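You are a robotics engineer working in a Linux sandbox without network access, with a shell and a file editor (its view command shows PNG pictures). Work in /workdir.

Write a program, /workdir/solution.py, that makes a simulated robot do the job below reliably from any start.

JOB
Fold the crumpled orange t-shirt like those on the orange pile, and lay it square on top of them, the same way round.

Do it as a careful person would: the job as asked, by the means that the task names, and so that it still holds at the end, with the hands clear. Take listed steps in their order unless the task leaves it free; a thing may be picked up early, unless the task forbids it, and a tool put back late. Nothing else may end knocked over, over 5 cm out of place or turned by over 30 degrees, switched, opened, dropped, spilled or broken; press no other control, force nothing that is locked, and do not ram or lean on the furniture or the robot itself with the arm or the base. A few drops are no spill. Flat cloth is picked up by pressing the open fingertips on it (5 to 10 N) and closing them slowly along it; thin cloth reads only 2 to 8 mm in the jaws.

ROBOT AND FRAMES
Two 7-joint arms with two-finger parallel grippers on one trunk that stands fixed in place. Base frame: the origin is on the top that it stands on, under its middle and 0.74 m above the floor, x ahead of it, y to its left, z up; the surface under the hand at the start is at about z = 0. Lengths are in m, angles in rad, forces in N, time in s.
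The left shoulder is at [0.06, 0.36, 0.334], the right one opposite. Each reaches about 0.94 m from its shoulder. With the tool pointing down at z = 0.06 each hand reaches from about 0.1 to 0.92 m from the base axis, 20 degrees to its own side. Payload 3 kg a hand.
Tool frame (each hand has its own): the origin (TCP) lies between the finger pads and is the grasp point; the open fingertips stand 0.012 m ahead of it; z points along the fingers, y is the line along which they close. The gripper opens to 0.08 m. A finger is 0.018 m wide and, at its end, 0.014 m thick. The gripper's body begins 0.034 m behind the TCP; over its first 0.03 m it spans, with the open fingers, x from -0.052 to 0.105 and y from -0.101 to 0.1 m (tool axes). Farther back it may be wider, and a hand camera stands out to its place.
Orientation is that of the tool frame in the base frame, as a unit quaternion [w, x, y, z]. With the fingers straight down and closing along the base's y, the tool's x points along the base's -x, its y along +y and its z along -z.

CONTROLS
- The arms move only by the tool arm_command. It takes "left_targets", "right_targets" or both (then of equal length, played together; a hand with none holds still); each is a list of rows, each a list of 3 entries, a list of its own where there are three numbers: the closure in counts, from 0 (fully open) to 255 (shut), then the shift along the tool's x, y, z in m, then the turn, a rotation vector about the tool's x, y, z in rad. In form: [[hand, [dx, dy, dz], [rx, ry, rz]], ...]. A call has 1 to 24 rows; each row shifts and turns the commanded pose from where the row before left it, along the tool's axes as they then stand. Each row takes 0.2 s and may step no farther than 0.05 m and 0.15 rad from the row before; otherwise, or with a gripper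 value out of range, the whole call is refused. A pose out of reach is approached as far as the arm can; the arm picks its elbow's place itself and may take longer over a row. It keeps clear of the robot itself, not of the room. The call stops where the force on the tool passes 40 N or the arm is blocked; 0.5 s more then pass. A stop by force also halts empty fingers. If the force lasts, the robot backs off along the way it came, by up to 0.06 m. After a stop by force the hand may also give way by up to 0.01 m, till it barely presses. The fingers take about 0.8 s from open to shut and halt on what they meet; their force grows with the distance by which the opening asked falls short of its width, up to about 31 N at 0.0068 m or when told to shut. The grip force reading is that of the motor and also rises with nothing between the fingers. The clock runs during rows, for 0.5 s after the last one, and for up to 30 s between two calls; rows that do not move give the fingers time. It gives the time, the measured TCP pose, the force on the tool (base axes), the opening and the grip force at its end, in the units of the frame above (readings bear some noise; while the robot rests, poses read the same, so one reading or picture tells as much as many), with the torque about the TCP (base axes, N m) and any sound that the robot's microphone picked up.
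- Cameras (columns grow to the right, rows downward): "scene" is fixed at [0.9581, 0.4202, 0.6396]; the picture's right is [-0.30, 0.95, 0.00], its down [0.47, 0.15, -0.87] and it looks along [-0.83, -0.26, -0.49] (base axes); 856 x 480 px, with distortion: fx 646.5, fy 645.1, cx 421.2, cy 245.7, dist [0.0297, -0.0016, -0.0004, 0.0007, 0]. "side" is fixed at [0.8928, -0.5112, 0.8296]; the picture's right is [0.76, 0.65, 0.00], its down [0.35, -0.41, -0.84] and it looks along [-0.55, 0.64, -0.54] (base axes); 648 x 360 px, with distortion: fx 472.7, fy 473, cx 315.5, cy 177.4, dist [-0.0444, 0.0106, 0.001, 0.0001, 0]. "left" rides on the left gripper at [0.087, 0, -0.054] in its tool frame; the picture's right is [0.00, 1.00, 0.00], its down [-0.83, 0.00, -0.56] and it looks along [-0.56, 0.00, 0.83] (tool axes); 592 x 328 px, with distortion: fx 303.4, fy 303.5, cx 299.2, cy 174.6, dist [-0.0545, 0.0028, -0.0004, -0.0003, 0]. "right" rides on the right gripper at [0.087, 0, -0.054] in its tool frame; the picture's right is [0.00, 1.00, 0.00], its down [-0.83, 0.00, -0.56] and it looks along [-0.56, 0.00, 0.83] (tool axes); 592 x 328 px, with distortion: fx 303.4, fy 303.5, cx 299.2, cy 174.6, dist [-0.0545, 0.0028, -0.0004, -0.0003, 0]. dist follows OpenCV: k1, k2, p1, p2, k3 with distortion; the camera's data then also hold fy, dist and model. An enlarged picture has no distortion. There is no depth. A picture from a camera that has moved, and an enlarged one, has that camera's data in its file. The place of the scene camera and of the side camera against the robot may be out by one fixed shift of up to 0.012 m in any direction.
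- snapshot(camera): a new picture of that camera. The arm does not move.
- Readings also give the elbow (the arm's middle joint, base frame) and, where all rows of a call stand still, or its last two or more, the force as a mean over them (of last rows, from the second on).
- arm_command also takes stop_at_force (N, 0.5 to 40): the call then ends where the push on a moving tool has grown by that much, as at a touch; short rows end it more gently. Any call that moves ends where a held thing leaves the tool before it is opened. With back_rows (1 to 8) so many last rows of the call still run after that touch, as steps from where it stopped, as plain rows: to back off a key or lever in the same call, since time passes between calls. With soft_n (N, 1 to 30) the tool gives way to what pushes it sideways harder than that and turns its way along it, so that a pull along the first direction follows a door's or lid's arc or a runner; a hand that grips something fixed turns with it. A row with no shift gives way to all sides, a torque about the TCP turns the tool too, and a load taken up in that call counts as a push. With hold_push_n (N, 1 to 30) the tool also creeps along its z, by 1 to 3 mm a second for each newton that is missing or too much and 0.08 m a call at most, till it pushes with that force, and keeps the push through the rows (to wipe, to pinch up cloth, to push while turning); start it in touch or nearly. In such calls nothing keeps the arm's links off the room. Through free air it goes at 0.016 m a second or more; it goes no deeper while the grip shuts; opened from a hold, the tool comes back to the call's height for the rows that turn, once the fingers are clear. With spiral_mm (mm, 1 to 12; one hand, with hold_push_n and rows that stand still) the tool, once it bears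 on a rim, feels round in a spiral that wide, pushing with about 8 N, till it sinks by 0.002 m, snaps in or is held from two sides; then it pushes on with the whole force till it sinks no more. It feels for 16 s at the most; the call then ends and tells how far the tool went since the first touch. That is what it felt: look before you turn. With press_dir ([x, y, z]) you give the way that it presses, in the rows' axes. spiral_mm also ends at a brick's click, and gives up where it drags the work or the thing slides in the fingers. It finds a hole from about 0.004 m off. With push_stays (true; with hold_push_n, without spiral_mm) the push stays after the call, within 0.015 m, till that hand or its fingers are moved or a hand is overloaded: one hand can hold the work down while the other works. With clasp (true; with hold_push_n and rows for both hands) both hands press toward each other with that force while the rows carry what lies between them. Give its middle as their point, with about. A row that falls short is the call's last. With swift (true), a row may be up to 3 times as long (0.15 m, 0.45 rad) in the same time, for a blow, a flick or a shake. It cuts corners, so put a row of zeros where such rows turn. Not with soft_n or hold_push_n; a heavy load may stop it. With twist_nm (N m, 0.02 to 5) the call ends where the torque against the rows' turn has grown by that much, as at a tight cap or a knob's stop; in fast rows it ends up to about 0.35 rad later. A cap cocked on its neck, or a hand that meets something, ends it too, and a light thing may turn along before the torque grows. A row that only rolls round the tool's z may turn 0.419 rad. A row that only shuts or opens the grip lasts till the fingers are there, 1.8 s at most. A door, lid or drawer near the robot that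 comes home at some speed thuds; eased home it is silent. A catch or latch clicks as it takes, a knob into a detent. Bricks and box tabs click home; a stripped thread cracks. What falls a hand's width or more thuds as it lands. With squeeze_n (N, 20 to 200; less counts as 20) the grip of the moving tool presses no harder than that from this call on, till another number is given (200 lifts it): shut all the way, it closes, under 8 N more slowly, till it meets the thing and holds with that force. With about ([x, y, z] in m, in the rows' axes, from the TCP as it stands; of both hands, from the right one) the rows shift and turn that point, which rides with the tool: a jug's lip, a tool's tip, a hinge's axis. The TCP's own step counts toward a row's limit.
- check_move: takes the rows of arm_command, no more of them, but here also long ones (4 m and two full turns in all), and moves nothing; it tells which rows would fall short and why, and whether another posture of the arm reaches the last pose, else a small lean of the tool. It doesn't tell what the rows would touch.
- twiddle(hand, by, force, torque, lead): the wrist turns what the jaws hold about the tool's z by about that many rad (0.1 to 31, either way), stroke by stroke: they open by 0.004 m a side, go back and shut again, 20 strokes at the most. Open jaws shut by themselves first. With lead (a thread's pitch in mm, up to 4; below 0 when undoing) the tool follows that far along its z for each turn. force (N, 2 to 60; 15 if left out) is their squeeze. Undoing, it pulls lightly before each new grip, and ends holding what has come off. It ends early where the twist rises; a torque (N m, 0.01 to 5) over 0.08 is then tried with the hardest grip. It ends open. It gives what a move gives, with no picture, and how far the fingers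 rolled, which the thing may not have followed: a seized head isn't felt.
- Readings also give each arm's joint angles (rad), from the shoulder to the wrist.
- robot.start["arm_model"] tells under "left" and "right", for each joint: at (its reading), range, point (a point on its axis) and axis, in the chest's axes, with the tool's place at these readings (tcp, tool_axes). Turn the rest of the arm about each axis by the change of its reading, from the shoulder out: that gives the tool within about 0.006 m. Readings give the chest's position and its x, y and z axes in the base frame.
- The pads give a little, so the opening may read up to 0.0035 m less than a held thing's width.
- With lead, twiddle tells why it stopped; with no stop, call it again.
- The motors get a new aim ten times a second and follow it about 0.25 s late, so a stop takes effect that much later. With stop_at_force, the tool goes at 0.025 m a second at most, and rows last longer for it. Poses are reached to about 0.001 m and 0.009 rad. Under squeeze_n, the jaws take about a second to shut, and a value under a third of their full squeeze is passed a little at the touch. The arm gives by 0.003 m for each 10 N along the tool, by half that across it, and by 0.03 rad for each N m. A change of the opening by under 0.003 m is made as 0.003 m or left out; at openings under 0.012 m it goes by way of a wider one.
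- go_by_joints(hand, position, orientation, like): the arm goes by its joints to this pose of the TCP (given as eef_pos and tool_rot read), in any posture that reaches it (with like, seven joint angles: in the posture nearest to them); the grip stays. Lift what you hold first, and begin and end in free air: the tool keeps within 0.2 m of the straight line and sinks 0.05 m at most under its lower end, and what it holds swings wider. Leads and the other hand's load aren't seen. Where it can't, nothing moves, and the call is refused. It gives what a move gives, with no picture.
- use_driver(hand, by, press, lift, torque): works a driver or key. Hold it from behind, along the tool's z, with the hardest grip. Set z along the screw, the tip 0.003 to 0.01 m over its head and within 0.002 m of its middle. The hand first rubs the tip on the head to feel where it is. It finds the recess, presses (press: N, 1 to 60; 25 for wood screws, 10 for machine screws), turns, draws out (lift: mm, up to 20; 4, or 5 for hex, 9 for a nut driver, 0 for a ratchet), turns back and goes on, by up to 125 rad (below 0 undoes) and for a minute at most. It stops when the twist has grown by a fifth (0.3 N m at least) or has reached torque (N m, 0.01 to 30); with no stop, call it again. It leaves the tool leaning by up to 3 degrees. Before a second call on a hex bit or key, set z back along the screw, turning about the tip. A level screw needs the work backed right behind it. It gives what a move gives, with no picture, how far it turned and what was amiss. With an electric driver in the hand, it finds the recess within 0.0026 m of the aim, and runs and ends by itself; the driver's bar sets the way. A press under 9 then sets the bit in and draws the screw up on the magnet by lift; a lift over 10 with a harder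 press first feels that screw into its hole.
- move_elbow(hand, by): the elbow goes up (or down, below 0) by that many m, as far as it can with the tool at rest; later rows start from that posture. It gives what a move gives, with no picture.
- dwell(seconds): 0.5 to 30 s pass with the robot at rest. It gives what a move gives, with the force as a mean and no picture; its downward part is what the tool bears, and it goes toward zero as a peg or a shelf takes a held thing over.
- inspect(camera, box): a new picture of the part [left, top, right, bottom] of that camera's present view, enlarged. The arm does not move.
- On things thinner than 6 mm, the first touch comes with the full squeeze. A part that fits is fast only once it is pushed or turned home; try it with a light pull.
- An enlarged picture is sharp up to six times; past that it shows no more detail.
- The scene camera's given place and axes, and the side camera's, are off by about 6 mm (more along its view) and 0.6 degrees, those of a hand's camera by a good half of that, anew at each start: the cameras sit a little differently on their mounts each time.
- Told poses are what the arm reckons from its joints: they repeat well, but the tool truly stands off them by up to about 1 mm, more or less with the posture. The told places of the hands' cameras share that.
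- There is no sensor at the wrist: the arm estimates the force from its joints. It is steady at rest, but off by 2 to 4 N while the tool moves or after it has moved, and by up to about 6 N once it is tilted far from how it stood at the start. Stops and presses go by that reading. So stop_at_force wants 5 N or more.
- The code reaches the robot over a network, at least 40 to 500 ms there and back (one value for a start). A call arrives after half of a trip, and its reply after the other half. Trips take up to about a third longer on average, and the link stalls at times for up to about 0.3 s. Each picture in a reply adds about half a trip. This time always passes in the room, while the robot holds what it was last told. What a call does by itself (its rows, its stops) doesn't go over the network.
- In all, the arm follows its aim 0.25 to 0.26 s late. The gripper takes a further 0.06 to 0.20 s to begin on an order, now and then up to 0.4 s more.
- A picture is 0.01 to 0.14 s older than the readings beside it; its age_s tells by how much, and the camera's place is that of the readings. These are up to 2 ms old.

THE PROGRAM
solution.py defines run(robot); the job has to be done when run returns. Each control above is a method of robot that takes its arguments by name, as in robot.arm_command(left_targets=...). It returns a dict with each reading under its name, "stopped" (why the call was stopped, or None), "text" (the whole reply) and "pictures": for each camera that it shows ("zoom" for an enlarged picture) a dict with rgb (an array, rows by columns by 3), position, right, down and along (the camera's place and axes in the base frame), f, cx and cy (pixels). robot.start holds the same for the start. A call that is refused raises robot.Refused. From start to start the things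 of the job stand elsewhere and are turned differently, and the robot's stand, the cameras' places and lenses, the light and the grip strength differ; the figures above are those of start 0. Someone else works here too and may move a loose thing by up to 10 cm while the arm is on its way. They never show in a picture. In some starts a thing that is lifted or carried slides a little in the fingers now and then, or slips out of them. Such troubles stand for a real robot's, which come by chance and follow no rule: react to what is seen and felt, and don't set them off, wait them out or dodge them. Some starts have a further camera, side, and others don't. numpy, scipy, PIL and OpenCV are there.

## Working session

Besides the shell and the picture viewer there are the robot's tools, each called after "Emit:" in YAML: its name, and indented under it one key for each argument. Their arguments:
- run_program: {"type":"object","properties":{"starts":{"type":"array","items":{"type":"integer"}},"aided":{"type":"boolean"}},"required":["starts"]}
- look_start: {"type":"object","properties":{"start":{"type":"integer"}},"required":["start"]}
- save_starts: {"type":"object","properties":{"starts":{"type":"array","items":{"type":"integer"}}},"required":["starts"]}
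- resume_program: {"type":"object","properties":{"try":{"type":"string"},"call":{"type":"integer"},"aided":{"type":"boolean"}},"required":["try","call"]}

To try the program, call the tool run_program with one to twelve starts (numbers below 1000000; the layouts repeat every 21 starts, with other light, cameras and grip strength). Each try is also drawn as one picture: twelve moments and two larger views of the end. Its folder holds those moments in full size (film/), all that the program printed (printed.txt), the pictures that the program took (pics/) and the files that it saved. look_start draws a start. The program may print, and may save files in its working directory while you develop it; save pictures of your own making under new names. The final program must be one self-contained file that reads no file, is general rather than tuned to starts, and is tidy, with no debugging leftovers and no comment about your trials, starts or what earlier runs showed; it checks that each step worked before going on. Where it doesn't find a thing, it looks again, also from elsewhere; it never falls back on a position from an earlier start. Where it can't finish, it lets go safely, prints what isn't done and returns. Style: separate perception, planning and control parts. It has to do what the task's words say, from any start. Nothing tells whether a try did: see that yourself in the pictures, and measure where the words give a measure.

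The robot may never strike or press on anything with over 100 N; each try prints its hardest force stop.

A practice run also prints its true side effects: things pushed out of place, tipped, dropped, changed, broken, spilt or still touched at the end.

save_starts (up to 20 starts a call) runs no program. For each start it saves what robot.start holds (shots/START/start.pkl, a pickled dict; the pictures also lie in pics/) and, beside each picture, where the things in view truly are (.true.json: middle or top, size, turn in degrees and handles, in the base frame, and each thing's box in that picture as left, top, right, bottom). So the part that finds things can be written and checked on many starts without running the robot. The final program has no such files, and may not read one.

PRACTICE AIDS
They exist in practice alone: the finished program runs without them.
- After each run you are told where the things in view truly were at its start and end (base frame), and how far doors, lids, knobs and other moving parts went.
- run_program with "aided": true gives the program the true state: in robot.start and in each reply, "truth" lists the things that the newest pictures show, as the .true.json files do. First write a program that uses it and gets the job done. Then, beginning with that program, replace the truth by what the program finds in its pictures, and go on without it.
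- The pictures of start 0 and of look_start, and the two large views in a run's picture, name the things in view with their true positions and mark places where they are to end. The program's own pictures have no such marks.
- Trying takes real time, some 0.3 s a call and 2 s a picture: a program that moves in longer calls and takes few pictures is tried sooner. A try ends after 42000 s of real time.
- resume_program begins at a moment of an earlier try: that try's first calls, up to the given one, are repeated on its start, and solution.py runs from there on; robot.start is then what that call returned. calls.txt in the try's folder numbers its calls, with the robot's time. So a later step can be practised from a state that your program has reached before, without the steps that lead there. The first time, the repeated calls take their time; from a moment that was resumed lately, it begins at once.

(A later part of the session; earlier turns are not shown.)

```bash
cd /workdir; sed -n 300,600p src/c_plan.py
```

```text
        self.route.cost, poses = min(results, key=lambda result: result[0])
        for leg, corner in zip(self.route.legs, self._corners(poses)[0, 1:]):
            leg.poses = {side: pose for side, pose in zip(SIDES, corner) if side in leg.keys}
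        return self.route if self._troubles(poses).max() < 2.5 else None


@dataclass
class Spot:
    """Where to pinch: the jaws close across the way inward, from that opening, on cloth that high."""
    point: np.ndarray
    inward: np.ndarray
    height: float = 0.0
    opening: float = 0.05
    lean: tuple = (0.0, 0.0)

    @classmethod
    def at_corner(cls, point, inward, opening=0.05):
        return cls(point + (opening / 2 - 0.003) * inward, inward, opening=opening)


@dataclass
class Hold:
    """A way to hang the shirt between the hands, with its measures."""
    span: float             # the hands' distance, with the cloth taut
    depth: float            # how far the cloth hangs below them
    breadth: float          # how far it reaches to either side of their middle


BY_DIAGONAL = Hold(0.55, 0.30, 0.30)
BY_SLEEVES = Hold(0.47, 0.353, 0.27)
BY_HEM = Hold(0.312, 0.455, 0.25)


@dataclass
class Course:
    """The hands' middle lays the cloth down from start to end; the left hand goes on its left (1) or right (-1)."""
    start: np.ndarray
    end: np.ndarray
    handed: int = 1

    @property
    def way(self):
        return unit(self.end - self.start)


class Planner:
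    """Draws up the routes of the job's moves, in a work area beside the pile."""
    HANG_HEIGHT = 0.62
    TRAIL_HEIGHT = 0.27
    TRAIL_LINE = 0.42
    RELEASE_HEIGHT = 0.02
    GRIP_APART = 0.144                          # the hands' distance on the strip's middle
    FIRST_ON_PILE, LAST_ON_PILE = -0.135, 0.092     # their way, from the pile's middle
    NEAREST, FARTHEST = 0.155, 0.9              # their limits there: ahead of the base, and from the right shoulder

    def __init__(self, pile, table):
        self.pile = pile
        self.left_edge = pile.centre[1] - 0.125
        inside = np.array([self.TRAIL_LINE, self.left_edge - 0.28])
        self.far_edge = inside[0] + table.reach(inside, AHEAD, 0.3)
        self.right_edge = inside[1] - table.reach(inside, -LEFTWARD, 0.12)
        self.middle = np.array([self.TRAIL_LINE, min(0.0, inside[1])])

    # ---- looking

    @staticmethod
    def look_keys(shift=0.0):
        return {side: Key((0.363, SIGN[side] * 0.2 + shift, 0.64), 0.0, (-0.35, 0.0), FIXED) for side in SIDES}

    def pile_keys(self):
        """The left hand's camera looks straight down on the pile."""
        return {'left': Key(at(self.pile.centre + 0.06 * AHEAD, 0.5), 0.0, (-0.6, 0.0), FIXED),
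                'right': self.look_keys()['right']}

    @staticmethod
    def aside_key(side):
        """Out of the other hand's way, looking at the work area."""
        return Key((0.42, SIGN[side] * 0.38, 0.58), 0.0, (-0.3, -SIGN[side] * 0.4), (0.1, 0.1, 0.1), play=0.02)

    @classmethod
    def to_look(cls, poses, goals):
        route = Route()
        low = {side: Key(pose[:3], pose[3], pose[4:], FIXED) for side, pose in poses.items() if pose[2] < 0.15}
        if low:
            cls._let_go(route, low)
        route.travel('return', goals, OPEN)
        return route

    # ---- taking and letting go

    @staticmethod
    def _reach(route, spots):
        """Down to the spots from above. Gives the grasps."""
        grasps = {side: Key(at(spot.point, spot.height + 0.021), heading(spot.inward), spot.lean, PRESSING)
                  for side, spot in spots.items()}
        route.travel('reach', {side: key.above(0.1, HOLDING) for side, key in grasps.items()},
                     max(spot.opening for spot in spots.values()))
        route.add('reach', {side: key.above(0.03) for side, key in grasps.items()}, speed=0.35)
        route.add('reach', grasps, speed=0.15)
        return grasps

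    @staticmethod
    def _let_go(route, ends):
        route.add('leave', ends, opening=0.035)
        route.add('leave', {side: key.above(0.04) for side, key in ends.items()}, speed=0.2)
        route.add('leave', {side: key.above(0.13, LOOSE) for side, key in ends.items()})

    @classmethod
    def _finish(cls, route):
        """The hands let go, rise clear of the cloth and go back to look."""
        cls._let_go(route, route.legs[-1].keys)
        route.travel('return', cls.look_keys(), OPEN)
        return route

    def put_down(self, poses, holding, share):
        """The hands lower what they hold, so far toward the work area's middle; a free hand gets out of the way."""
        route = Route()
        now = {side: Key(pose[:3], pose[3], pose[4:], FIXED) for side, pose in poses.items()}
        for side in set(SIDES) - set(holding):
            route.add('lay', {side: now[side].above(0.08, LOOSE)})
            route.travel('lay', {side: self.aside_key(side)}, OPEN)
        shift = share * (self.middle - np.mean([poses[side][:2] for side in holding], axis=0))
        for height in (max(poses[side][2] for side in holding), 0.07):
            route.add('lay', {side: Key(at(poses[side][:2] + shift, height), grasp=now[side]) for side in holding},
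                      speed=0.25)
        return route

    # ---- spreading

    def fetch(self, spot):
        """The left hand lifts the cloth off the pile and lays it on the work area."""
        route = Route()
        route.add('reach', {'right': self.aside_key('right')}, speed=0.6)
        grasp = self._reach(route, {'left': spot})['left']
        for stage, point, height in (('lift', (spot.point + [0.5, spot.point[1]]) / 2, 0.5),
                                     ('lay', self.middle + 0.2 * LEFTWARD, 0.42), ('lay', self.middle - 0.1 * LEFTWARD, 0.06)):
            route.add(stage, {'left': Key(at(point, height), grasp=grasp)}, speed=0.3)
        return self._finish(route)

    def trail(self, spot):
        """The right hand hangs the cloth up and drags it to the right, so that its lowest point trails."""
        route = Route()
        route.add('reach', {'left': self.aside_key('left')}, speed=0.6)
        grasp = self._reach(route, {'right': spot})['right']
        start = np.array([self.TRAIL_LINE, min(0.12, self.left_edge - 0.15)])
        end = np.array([self.TRAIL_LINE, max(start[1] - 0.56, self.right_edge + 0.07)])
        turn = wrapped(2 * (np.pi / 2 - heading(spot.inward))) / 2
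        route.add('lift', {'right': Key(at((2 * spot.point + start) / 3, 0.33), turn / 2, grasp=grasp)})
        route.add('lift', {'right': Key(at(start, self.HANG_HEIGHT), turn, grasp=grasp)}, speed=0.3, ease=True)
        for stage, point, height in (('lay', (start + end) / 2, self.TRAIL_HEIGHT + 0.04),
                                     ('lay', end, self.TRAIL_HEIGHT), ('leave', end, 0.06)):
            route.add(stage, {'right': Key(at(point, height), turn, grasp=grasp)}, speed=0.35)
        self._let_go(route, {'right': route.last('right')})
        return route

    def course_ahead(self, hold):
        y = min(0.0, self.left_edge - hold.breadth)
        end = min(0.31 + hold.depth, 0.69, self.far_edge - 0.035)
        return Course(np.array([end - hold.depth - 0.045, y]), np.array([end, y]))

    def course_across(self, hold, sign):
        """To the left (1) or to the right (-1), with the left hand on the course's right."""
        x, left = min(0.42, self.far_edge - hold.breadth), min(0.24, self.left_edge - 0.035)
        return Course(*np.array([[x, left - hold.depth - 0.05], [x, left]])[::sign], handed=-1)

    def courses(self, hold, handed):
        """Where to lay the shirt down. By its hem, it falls face up if the wearer's left goes on the course's left."""
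        if hold is BY_HEM and handed < 0:
            return [self.course_across(hold, sign) for sign in (-1, 1)]
        return [self.course_ahead(hold)]

    def spread(self, spots, places, hold, course):
        """Both hands hang the cloth up by two points and lay it down, dragging it straight.

        A hand without a spot holds its point already. The route has the cloth taut from its laying on.
        """
        route = Route()
        grasps = self._reach(route, spots)
        points = {side: spots[side].point if side in spots else places[side][:2] for side in SIDES}
        between, line = (points['left'] + points['right']) / 2, points['left'] - points['right']
        last_line = wrapped(heading(course.way) + (course.handed - 1) * np.pi / 2) + np.pi / 2
        swing = last_line - (np.pi / 2 + wrapped(heading(line) - np.pi / 2))

        def yaw(side, share):
            """Turned so far toward the yaw at which the pleat in the jaws points at the other hand."""
            if side not in spots:
                return last_line
            return share * (swing + wrapped(2 * (heading(line) - heading(spots[side].inward))) / 2)

        def keys(point, z, pitch=0.0, span=hold.span, share=1.0, toe=0.0, slack=HOLDING, play=0.0):
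            half = direction(last_line - (1 - share) * swing) * span / 2
            return {side: Key(at(point + SIGN[side] * half, z), yaw(side, share) - SIGN[side] * course.handed * toe,
                              -course.way * pitch, slack, grasps.get(side), play) for side in SIDES}

        slack_span = min(np.linalg.norm(line), hold.span - 0.04)
        top = np.clip(course.start, [0.32, -0.2], [0.5, 0.1])
        first_height = max([0.55 * hold.depth] + [places[side][2] for side in SIDES if side not in spots])
        route.add('lift', keys(0.6 * between + 0.4 * top, first_height, span=slack_span, share=0.4,
                               slack=LOOSE, play=0.015), speed=0.35)
        route.add('lift', keys(top, hold.depth + 0.07, span=slack_span, slack=LOOSE), speed=0.35)
        taut = keys(top, hold.depth + 0.07)
        route.add('stretch', {side: route.last(side).moved_to(taut[side].position) for side in SIDES}, speed=0.2)
        route.add('lay', keys(course.start, hold.depth + 0.03, slack=LOOSE), speed=0.2, ease=True)
        route.add('lay', keys(course.end - 0.06 * course.way, 0.07, pitch=0.3), speed=0.3)
        route.add('lay', keys(course.end, self.RELEASE_HEIGHT, pitch=0.25, toe=0.4), speed=0.15)
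        return self._finish(route)

    # ---- folding

    def tuck(self, spots, outward):
        """Both hands lift the line of a fold till the side hangs free, and lay it back with the side underneath."""
        route = Route()
        grasps = self._reach(route, spots)
        middle = np.mean([spot.point for spot in spots.values()], axis=0)
        for stage, inward, height, lean, speed in (
                ('lift', 0.09, 0.11, 0.0, 0.25), ('lift', 0.17, 0.215, 0.0, 0.25), ('lay', 0.10, 0.10, 0.15, 0.2),
                ('lay', 0.045, 0.05, 0.3, 0.2), ('lay', 0.007, 0.022, 0.3, 0.15)):
            route.add(stage, {side: grasps[side].moved_to(
                at(spot.point - outward * inward + 0.002 * unit(spot.point - middle), height),
                lean=-outward * lean, slack=HOLDING) for side, spot in spots.items()}, speed=speed)
        return self._finish(route)

    def allowances(self, right_shoulder):
        """Pairs of late and short for the way onto the pile, the least first."""
        ahead, leftward = self.pile.point(self.LAST_ON_PILE, -self.GRIP_APART / 2) - right_shoulder[:2]
        short = max(leftward - np.sqrt(self.FARTHEST ** 2 - ahead ** 2), 0)
        late = max(self.NEAREST - self.pile.point(self.FIRST_ON_PILE, 0)[0], 0)
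        return [(late + later, short + shorter)
                for later, shorter in ((0, 0), (0.01, 0), (0, 0.015), (0.02, 0), (0.01, 0.03), (0.03, 0.03))]

    def onto_pile(self, spots, late, short):
        """Both hands lift the strip by its middle, so that it hangs double, and lay it on the pile from its collar end.

        Where the arms are crowded, the ends touch down so much too late. Where the right arm can't reach,
        the fold comes down so much too short, and the left hand draws it over.
        """
        route = Route(reversible=False)
        grasps = self._reach(route, spots)
        between, line = (spots['left'].point + spots['right'].point) / 2, spots['left'].point - spots['right'].point
        turn = wrapped(self.pile.angle + np.pi / 2 - heading(line))
        way, leftward = direction(self.pile.angle), direction(self.pile.angle + np.pi / 2)

        def keys(point, z, share=1.0, pitch=0.0):
            half = turned(line, share * turn) / 2 * 1.03
            return {side: Key(at(point + SIGN[side] * half, z), share * turn,
                              turned(np.array(spots[side].lean), share * turn) - way * pitch, CARRYING, grasps[side])
                    for side in SIDES}

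        start, end = self.pile.point(self.FIRST_ON_PILE + late, -short / 2), self.pile.point(self.LAST_ON_PILE, -short)
        before, clear = np.array([max(start[0] + 0.05, 0.32), start[1] - 0.03]), PILE_HEIGHT + 0.285
        route.add('lift', keys(between, 0.13, share=0.0), speed=0.15)
        route.add('lift', keys(between, clear, share=0.0), speed=0.2)
        route.add('lay', keys(before, clear, pitch=0.2), speed=0.17, ease=True)
        route.add('lay', keys(start, clear - 0.02, pitch=0.6), speed=0.09, ease=True)
        route.add('lay', keys(start, clear - 0.04, pitch=0.6), speed=0.1)
        route.add('lay', keys(end - way * 0.06, PILE_HEIGHT + 0.08, pitch=0.35), speed=0.2)
        ends = keys(end, PILE_HEIGHT + 0.035, pitch=0.3)
        route.add('lay', ends, speed=0.12)
        if short:
            self._let_go(route, {'right': ends.pop('right')})
            ends['left'] = ends['left'].moved_to(ends['left'].position + at(leftward * short, 0), slack=CARRYING)
            route.add('leave', ends, speed=0.08)
        self._let_go(route, ends)
        route.add('return', {'right': Key(at(self.middle + 0.1 * LEFTWARD, 0.4))})
        route.travel('return', self.pile_keys(), OPEN)
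        return route


def corner_pairs(shirt):
    """The corners by which to lay the shirt down, best first: those for both hands, the hold, and
    whether the wearer's left (1) or right (-1) is in the left hand.

    Laid by its hem it falls flat. Laid by its sleeves it shows both corners of its hem.
    """
    rated = []
    for name, hold, detour in (('hem', BY_HEM, 0), ('sleeve', BY_SLEEVES, 7)):
        corners = {sign: shirt.corner(name, sign) for sign in (1, -1)}
        doubt = corners[1].doubt + corners[-1].doubt
        for sign in (1, -1):
            line = corners[sign].point - corners[-sign].point
            swing = wrapped(np.pi / 2 - heading(line))
            if doubt < 10 + detour and abs(swing) < 2.1 and np.linalg.norm(line) > 0.15:
                handed = sign * shirt.left
                rated.append((doubt + detour + swing ** 2 - handed / 2,
                              {'left': corners[sign], 'right': corners[-sign]}, hold, handed))
    return [entry[1:] for entry in sorted(rated, key=lambda entry: entry[0])]
```

```bash
cd /workdir; cat src/d_control.py src/e_job.py
```

```text
# ======================================================================== control

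class Mishap(Exception):
    """A move didn't work out; the job has to look again."""


class Hands:
    """Sends routes to the robot and checks what comes of them."""
    ROW_TIME = 0.2
    MOST_ROWS = 24

    def __init__(self, robot):
        self.robot, self.state = robot, robot.start
        self.model = ArmModel(robot.start)
        self.aim = {side: self._measured(side) for side in SIDES}
        self.opening = {side: min(self.state[side + '_width'], OPEN) for side in SIDES}

    def _measured(self, side):
        w, x, y, z = self.state[side + '_tool_rot']
        axes = Rotation.from_quat([x, y, z, w]).as_matrix()
        return self.model.pose_of(side, np.array(self.state[side + '_eef_pos']), axes, self.state[side + '_joint angles'])

    @property
    def places(self):
        return {side: self.aim[side][:3].copy() for side in SIDES}

    def fit(self, route, pile):
        joints = np.array([self.state[side + '_joint angles'] for side in SIDES])
        return RouteFitter(self.model, route, [self.aim[side] for side in SIDES], joints, pile).fit()

    def _send(self, rows, **options):
        """Plays rows, each {side: (pose, opening)}. Tells whether the hands came to their end."""
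        targets, largest = {}, 0.0
        for side in rows[0]:
            poses = np.array([self.aim[side]] + [row[side][0] for row in rows])
            axes = attitude(poses[:, 3], poses[:, 4:])
            shifts = np.einsum('rji,rj->ri', axes[:-1], np.diff(poses[:, :3], axis=0))
            turns = Rotation.from_matrix(axes[:-1].swapaxes(1, 2) @ axes[1:]).as_rotvec()
            largest = max(largest, np.linalg.norm(shifts, axis=1).max() / 0.05, np.linalg.norm(turns, axis=1).max() / 0.15)
            targets[side + '_targets'] = [[round(255 * (1 - row[side][1] / OPEN)), shift.round(6).tolist(), turn.round(6).tolist()]
                                          for row, shift, turn in zip(rows, shifts, turns)]
        if largest > 0.99:
            options['swift'] = True
        self.state = self.robot.arm_command(**targets, **options)
        arrived = not self.state['stopped']
        for side, (pose, opening) in rows[-1].items():
            self.aim[side], self.opening[side] = pose, opening
            off = self._measured(side) - pose
            arrived &= np.linalg.norm(off[:3]) < 0.02 and abs(wrapped(off[3])) + np.linalg.norm(off[4:]) < 0.15
        if not arrived or 'hold_push_n' in options:
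            self.aim.update({side: self._measured(side) for side in rows[0]})
        return arrived

    def _rows(self, legs):
        now = {side: (self.aim[side], self.opening[side]) for side in SIDES if any(side in leg.keys for leg in legs)}
        rows = []
        for leg in legs:
            steps = {side: pose - now[side][0] for side, pose in leg.poses.items()}
            haste = 1.6 if leg.ease else 1.0
            count = max(int(np.ceil(max(np.linalg.norm(step[:3]) / min(leg.speed * self.ROW_TIME, 0.14 / haste),
                                        (abs(step[3]) + np.linalg.norm(step[4:])) * haste / 0.4, 1e-3)))
                        for step in steps.values())
            shares = np.arange(1, count + 1) / count
            for share in (1 - np.cos(np.pi * shares)) / 2 if leg.ease else shares:
                rows.append({side: (pose + share * steps[side], opening if leg.opening is None else leg.opening)
                             if side in steps else (pose, opening) for side, (pose, opening) in now.items()})
            now = rows[-1]
        return rows

    def follow(self, legs):
        rows = self._rows(legs)
        for first in range(0, len(rows), self.MOST_ROWS):
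            if not self._send(rows[first:first + self.MOST_ROWS]):
                raise Mishap(self.state['stopped'] or 'a hand fell short')

    def settle(self, side, pose):
        """Takes an empty hand to a pose in free air, in a plain posture: elbows drift round in time."""
        joints = self.state[side + '_joint angles']
        if abs(joints[2]) < 0.3 and abs(self.aim[side] - pose).max() < 0.01:
            return
        x, y, z, w = Rotation.from_matrix(attitude(pose[3], pose[4:])).as_quat().tolist()
        try:
            self.state = self.robot.go_by_joints(hand=side, position=pose[:3].tolist(), orientation=[w, x, y, z],
                                                 like=self.model.plain_posture(side, pose[:3], joints))
        except self.robot.Refused:
            return
        self.aim[side] = self._measured(side)

    def holds(self, side):
        return self.opening[side] == 0 and self.state[side + '_width'] > 0.0006

    def require_hold(self, sides):
        for side in sides:
            if not self.holds(side):
                raise Mishap(f'the {side} hand holds no cloth')

    def pinch(self, sides, force):
        """Presses the open fingertips on the cloth and shuts them along it."""
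        rest = {side: (self.aim[side], self.opening[side]) for side in sides}
        self._send([rest] * 4 + [{side: (self.aim[side], 0.0) for side in sides}], hold_push_n=force)
        self.require_hold(sides)

    def stretch(self, legs):
        """Moves the hands apart till the cloth between them is taut. Gives by how much it is short."""
        rows = self._rows(legs)[:self.MOST_ROWS]
        whole = self._send(rows, stop_at_force=5)
        self.require_hold(SIDES)
        left_over = sum(np.linalg.norm((rows[-1][side][0] - self.aim[side])[:2]) for side in SIDES)
        return 0.0 if whole else left_over + 0.015

    def pictures(self, sides):
        return [self.robot.snapshot(camera=side)['pictures'][side] for side in sides]


# ======================================================================== the job

FOLD_LINES = (0.102, 0.094)     # from the shirt's middle to a side's fold, at the hem and at the shoulder
STRIP = np.array([LENGTH - 0.01, 0.195])
FOLD_BELOW_COLLAR = 0.236
TRAIL_SAG = 0.16                # trailing cloth is so much longer than it reaches along the table
OVERHANG, PRINT_OFF = 0.022, 0.025


class Job:
    MOST_MOVES = 60
    MOST_LAYS = 5               # without hanging the shirt up anew
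    LAST_RESTART, LAST_MOVE = 900, 1300     # by the robot's clock

    def __init__(self, robot):
        self.hands = Hands(robot)
        self.planner = self.pile = self.pile_print = self.table = None
        self.lays = self.times_face_up = self.times_untangled = 0

    # ---- looking

    def look(self, goals, cameras=SIDES):
        if any(abs(self.hands.aim[side] - goals[side].wanted).max() > 0.01 for side in SIDES):
            route = Planner.to_look(self.hands.aim, goals)
            self.hands.follow(route.legs if self.hands.fit(route, self.pile) else route.stage('leave'))
        for side in SIDES:
            self.hands.settle(side, goals[side].wanted)
        return View(self.hands.pictures(cameras))

    def note_pile(self, pile, pile_print):
        self.pile, self.pile_print = pile, pile_print
        self.planner = Planner(pile, self.table)

    def survey(self):
        """Finds the pile and the shirt beside it, looking from other places too if need be.

        Gives the shirt's region and the points of its print, or None if there is only the pile.
        """
        for shift in (0.0, 0.12, -0.12):
            view = self.look(Planner.look_keys(shift))
            pile = find_pile(view)
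            self.table = self.table or view.table()
            found = (pile or self.pile) and find_shirt(view, pile[0] if pile else self.pile)
            if pile and (found or not self.pile):
                self.note_pile(*pile)
            if found:
                return found
        if not self.pile:
            raise Mishap('the pile is not to be seen')
        return None

    def face_up_shirt(self):
        """The shirt's region and the middle of its print."""
        found = self.survey()
        if not found or len(found[1]) * CELL ** 2 < 0.5 * PRINT_AREA:
            raise Mishap('the print no longer shows')
        return found[0], found[1].mean(0)

    # ---- moving

    def first_fit(self, routes):
        for route in routes:
            if self.hands.fit(route, self.pile):
                return route
        raise Mishap('the arms cannot follow the route')

    def best_fit(self, routes):
        fitted = [route for route in routes if self.hands.fit(route, self.pile)]
        if not fitted:
            raise Mishap('the arms cannot follow the route')
        return min(fitted, key=lambda route: route.cost)

    def take(self, route, sides, force=7):
        """Reaches for the cloth, pinches it and lifts it."""
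        self.hands.follow(route.stage('reach'))
        self.hands.pinch(sides, force)
        self.hands.follow(route.stage('lift'))
        self.hands.require_hold(sides)

    def carry(self, route, sides=SIDES, force=7):
        """Follows a route from the pinch to its end."""
        self.take(route, sides, force)
        if route.stage('stretch'):
            route.narrow(self.hands.stretch(route.stage('stretch')))
        self.hands.follow(route.stage('lay'))
        self.hands.require_hold(route.stage('lay')[-1].keys)
        self.hands.follow(route.stage('leave', 'return'))

    def recover(self):
        """Puts down what the hands hold."""
        holding = [side for side in SIDES if self.hands.holds(side)]
        if holding and max(self.hands.places[side][2] for side in holding) > 0.09:
            for share in (1.0, 0.5, 0.0):
                route = self.planner.put_down(self.hands.aim, holding, share)
                if self.hands.fit(route, self.pile):
                    return self.hands.follow(route.legs)

    # ---- spreading the shirt

    def outer_spots(self, region):
        """Spots at the tips of a heap, the best first; a new one leads after each hang that led nowhere."""
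        tips = []
        for tip, _ in sorted(map(region.tip, direction(np.arange(12) * np.pi / 6)), key=lambda found: -found[1]):
            if self.table.distance(tip) < -0.02 and all(np.linalg.norm(tip - other) > 0.06 for other in tips):
                tips.append(tip)
        first = self.times_untangled % max(len(tips), 1)
        return [Spot.at_corner(tip, region.inward(tip)) for tip in tips[first:] + tips[:first]]

    def fetch(self, spots):
        self.carry(self.first_fit(map(self.planner.fetch, spots)), ['left'])

    def fetch_from_pile(self):
        self.times_untangled += 1
        along = (-0.05, 0.0, 0.05)[self.times_untangled % 3]
        self.fetch(Spot(self.pile.point(along, 0), way, PILE_HEIGHT + 0.025) for way in (AHEAD, LEFTWARD))

    def trail(self, route):
        """Hangs the shirt up and trails it. Gives a spot at the trailing end and its distance from the hand."""
        self.take(route, ['right'])
        self.hands.follow(route.stage('lay'))
        self.hands.require_hold(['right'])
        found = find_shirt(View(self.hands.pictures(['left'])), self.pile)
        if not found:
            raise Mishap('the trailing cloth is not to be seen')
        end = found[0].tip(LEFTWARD)[0]
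        length = np.linalg.norm(self.hands.places['right'][:2] - end) + TRAIL_SAG
        return Spot.at_corner(end, found[0].inward(end), opening=0.04), length

    def untangle(self, region):
        """Whatever it hangs from, the lowest point of a shirt is a corner. Twice over, that gives
        two corners far apart, by which it is laid down with a single crease.
        """
        spots = self.outer_spots(region)
        self.times_untangled += 1
        self.lays = 0
        route = next((route for route in map(self.planner.trail, spots) if self.hands.fit(route, self.pile)), None)
        if not route:
            return self.fetch(spots)
        for enough in (0.5, 0.46, 0.45, 0.43, 0.0):
            spot, length = self.trail(route)
            if length > enough:
                break
            self.hands.follow(route.stage('leave'))
            route = self.first_fit([self.planner.trail(spot)])
        course = self.planner.course_ahead(BY_DIAGONAL)
        self.carry(self.first_fit([self.planner.spread({'left': spot}, self.hands.places, BY_DIAGONAL, course)]), ['left'])
        self.times_untangled = 0

    def lay_again(self, shirt):
        """Lays the shirt down by the best pair of its corners that can be taken. Tells whether there was one."""
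        if self.lays >= self.MOST_LAYS or not shirt.open and shirt.misfit > 0.011:
            return False
        for corners, hold, handed in corner_pairs(shirt):
            spots = {side: Spot.at_corner(corner.point, corner.inward) for side, corner in corners.items()}
            for course in self.planner.courses(hold, handed):
                route = self.planner.spread(spots, self.hands.places, hold, course)
                if self.hands.fit(route, self.pile):
                    self.lays += 1
                    self.carry(route)
                    return True
        return False

    # ---- folding it

    def ready_to_fold(self, shirt):
        """Whether it lies flat, face up and turned like the pile or across it. Each time, a little more is put up with."""
        if not (shirt.open and shirt.left == 1 and abs(wrapped(heading(-shirt.up) - self.pile.angle)) < 1.9):
            return False
        self.times_face_up += 1
        return shirt.unevenness() < min(0.022 + 0.008 * self.times_face_up, 0.04)

    def tuck(self, region, middle, up, outward):
        """Tucks one side under; middle is that of the print."""
        hem, shoulder = middle - 0.2 * up + FOLD_LINES[0] * outward, middle + 0.05 * up + FOLD_LINES[1] * outward
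        spots = [Spot(hem - up * (region.reach(hem, -up, 0.01) - 0.014), up),
                 Spot(shoulder + up * (region.reach(shoulder, up, 0.01) - 0.02), up)]
        self.carry(self.best_fit(self.planner.tuck(dict(zip(order, spots)), outward) for order in (SIDES, SIDES[::-1])))

    def tuck_sides(self, shirt, middle):
        """Tucks both sides under, a second time if need be. Gives the strip's region and its box."""
        region, across = shirt.region, turned(shirt.up, np.pi / 2)
        hem = shirt.point(0, 0.07)
        hem = hem + across * (region.reach(hem, across, 0.03) - region.reach(hem, -across, 0.03)) / 2
        up = unit(middle - hem)
        for outward in turned(up, np.array([np.pi / 2, -np.pi / 2])):
            for _ in range(2):
                self.tuck(region, middle, up, outward)
                region, middle = self.face_up_shirt()
                if (region.farthest(outward) - middle) @ outward < max(FOLD_LINES) + 0.025:
                    break
        strip = Box.around(region.points, square_heading(region.points, heading(up)), trim=0.03)
        if (abs(strip.size - STRIP) > [0.04, 0.025]).any() or strip.distance(region.outline).max() > 0.025:
            raise Mishap(f'with its sides tucked under, the shirt measures {strip.size[0]:.3f} by {strip.size[1]:.3f} m')
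        return region, strip

    def place(self, region, strip):
        """Folds the strip in half on its way onto the pile. The wide, firm pinch takes the tucked sides too."""
        pile = find_pile(self.look(self.planner.pile_keys(), ['left']))
        if pile:
            self.note_pile(*pile)
        up = direction(strip.angle)
        middle = strip.centre + up * ((region.farthest(up) - strip.centre) @ up - FOLD_BELOW_COLLAR)
        spots = {}
        for side in SIDES:
            inward = turned(up, SIGN[side] * np.pi / 2)
            out = min(Planner.GRIP_APART / 2, region.reach(middle, -inward, 0.03) - 0.018)
            spots[side] = Spot(middle - out * inward, inward, 0.003, OPEN, 0.2 * inward)
        allowances = self.planner.allowances(self.hands.model.shoulders[1])
        self.carry(self.first_fit(self.planner.onto_pile(spots, *allowance) for allowance in allowances), force=10)

    def check_pile(self):
        """What is amiss with the shirt on the pile, or None."""
        overhang, print_off = misplacement(self.look(self.planner.pile_keys(), ['left']), self.pile, self.pile_print)
        if overhang > OVERHANG or print_off > PRINT_OFF:
            return f'on the pile it sticks out by {overhang:.3f} m and its print is off by {print_off:.3f} m'
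        return None

    # ---- the whole

    def advance(self):
        """Makes the next move that the shirt's state calls for. Tells whether it was laid on the pile."""
        found = self.survey()
        if not found:
            self.fetch_from_pile()
            return False
        region, teal = found
        shirt = Shirt(region, teal) if region.area > 0.45 * SHIRT.area else None
        if shirt and self.ready_to_fold(shirt):
            self.lays = self.MOST_LAYS
            self.place(*self.tuck_sides(shirt, teal.mean(0)))
            return True
        if not (shirt and self.lay_again(shirt)):
            self.untangle(region)
        return False

    def let_go(self):
        try:
            self.recover()
            self.look(Planner.look_keys())
        except Mishap as mishap:
            print('The hands did not get back to rest:', mishap)

    def run(self):
        problem = 'it does not come to lie flat'
        for _ in range(self.MOST_MOVES):
            try:
                self.recover()
                if self.advance():
                    problem = self.check_pile()
                    if not problem:
                        print('The shirt lies folded on its pile.')
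                        return
                    if self.hands.state['clock'] > self.LAST_RESTART:
                        break
                    print('Starting over:', problem)
                    self.fetch_from_pile()
            except Mishap as mishap:
                problem = mishap
                print('Trying again:', mishap)
            if self.hands.state['clock'] > self.LAST_MOVE:
                break
        self.let_go()
        print('Not done: the shirt does not lie neatly folded on its pile;', problem)


def run(robot):
    Job(robot).run()
```

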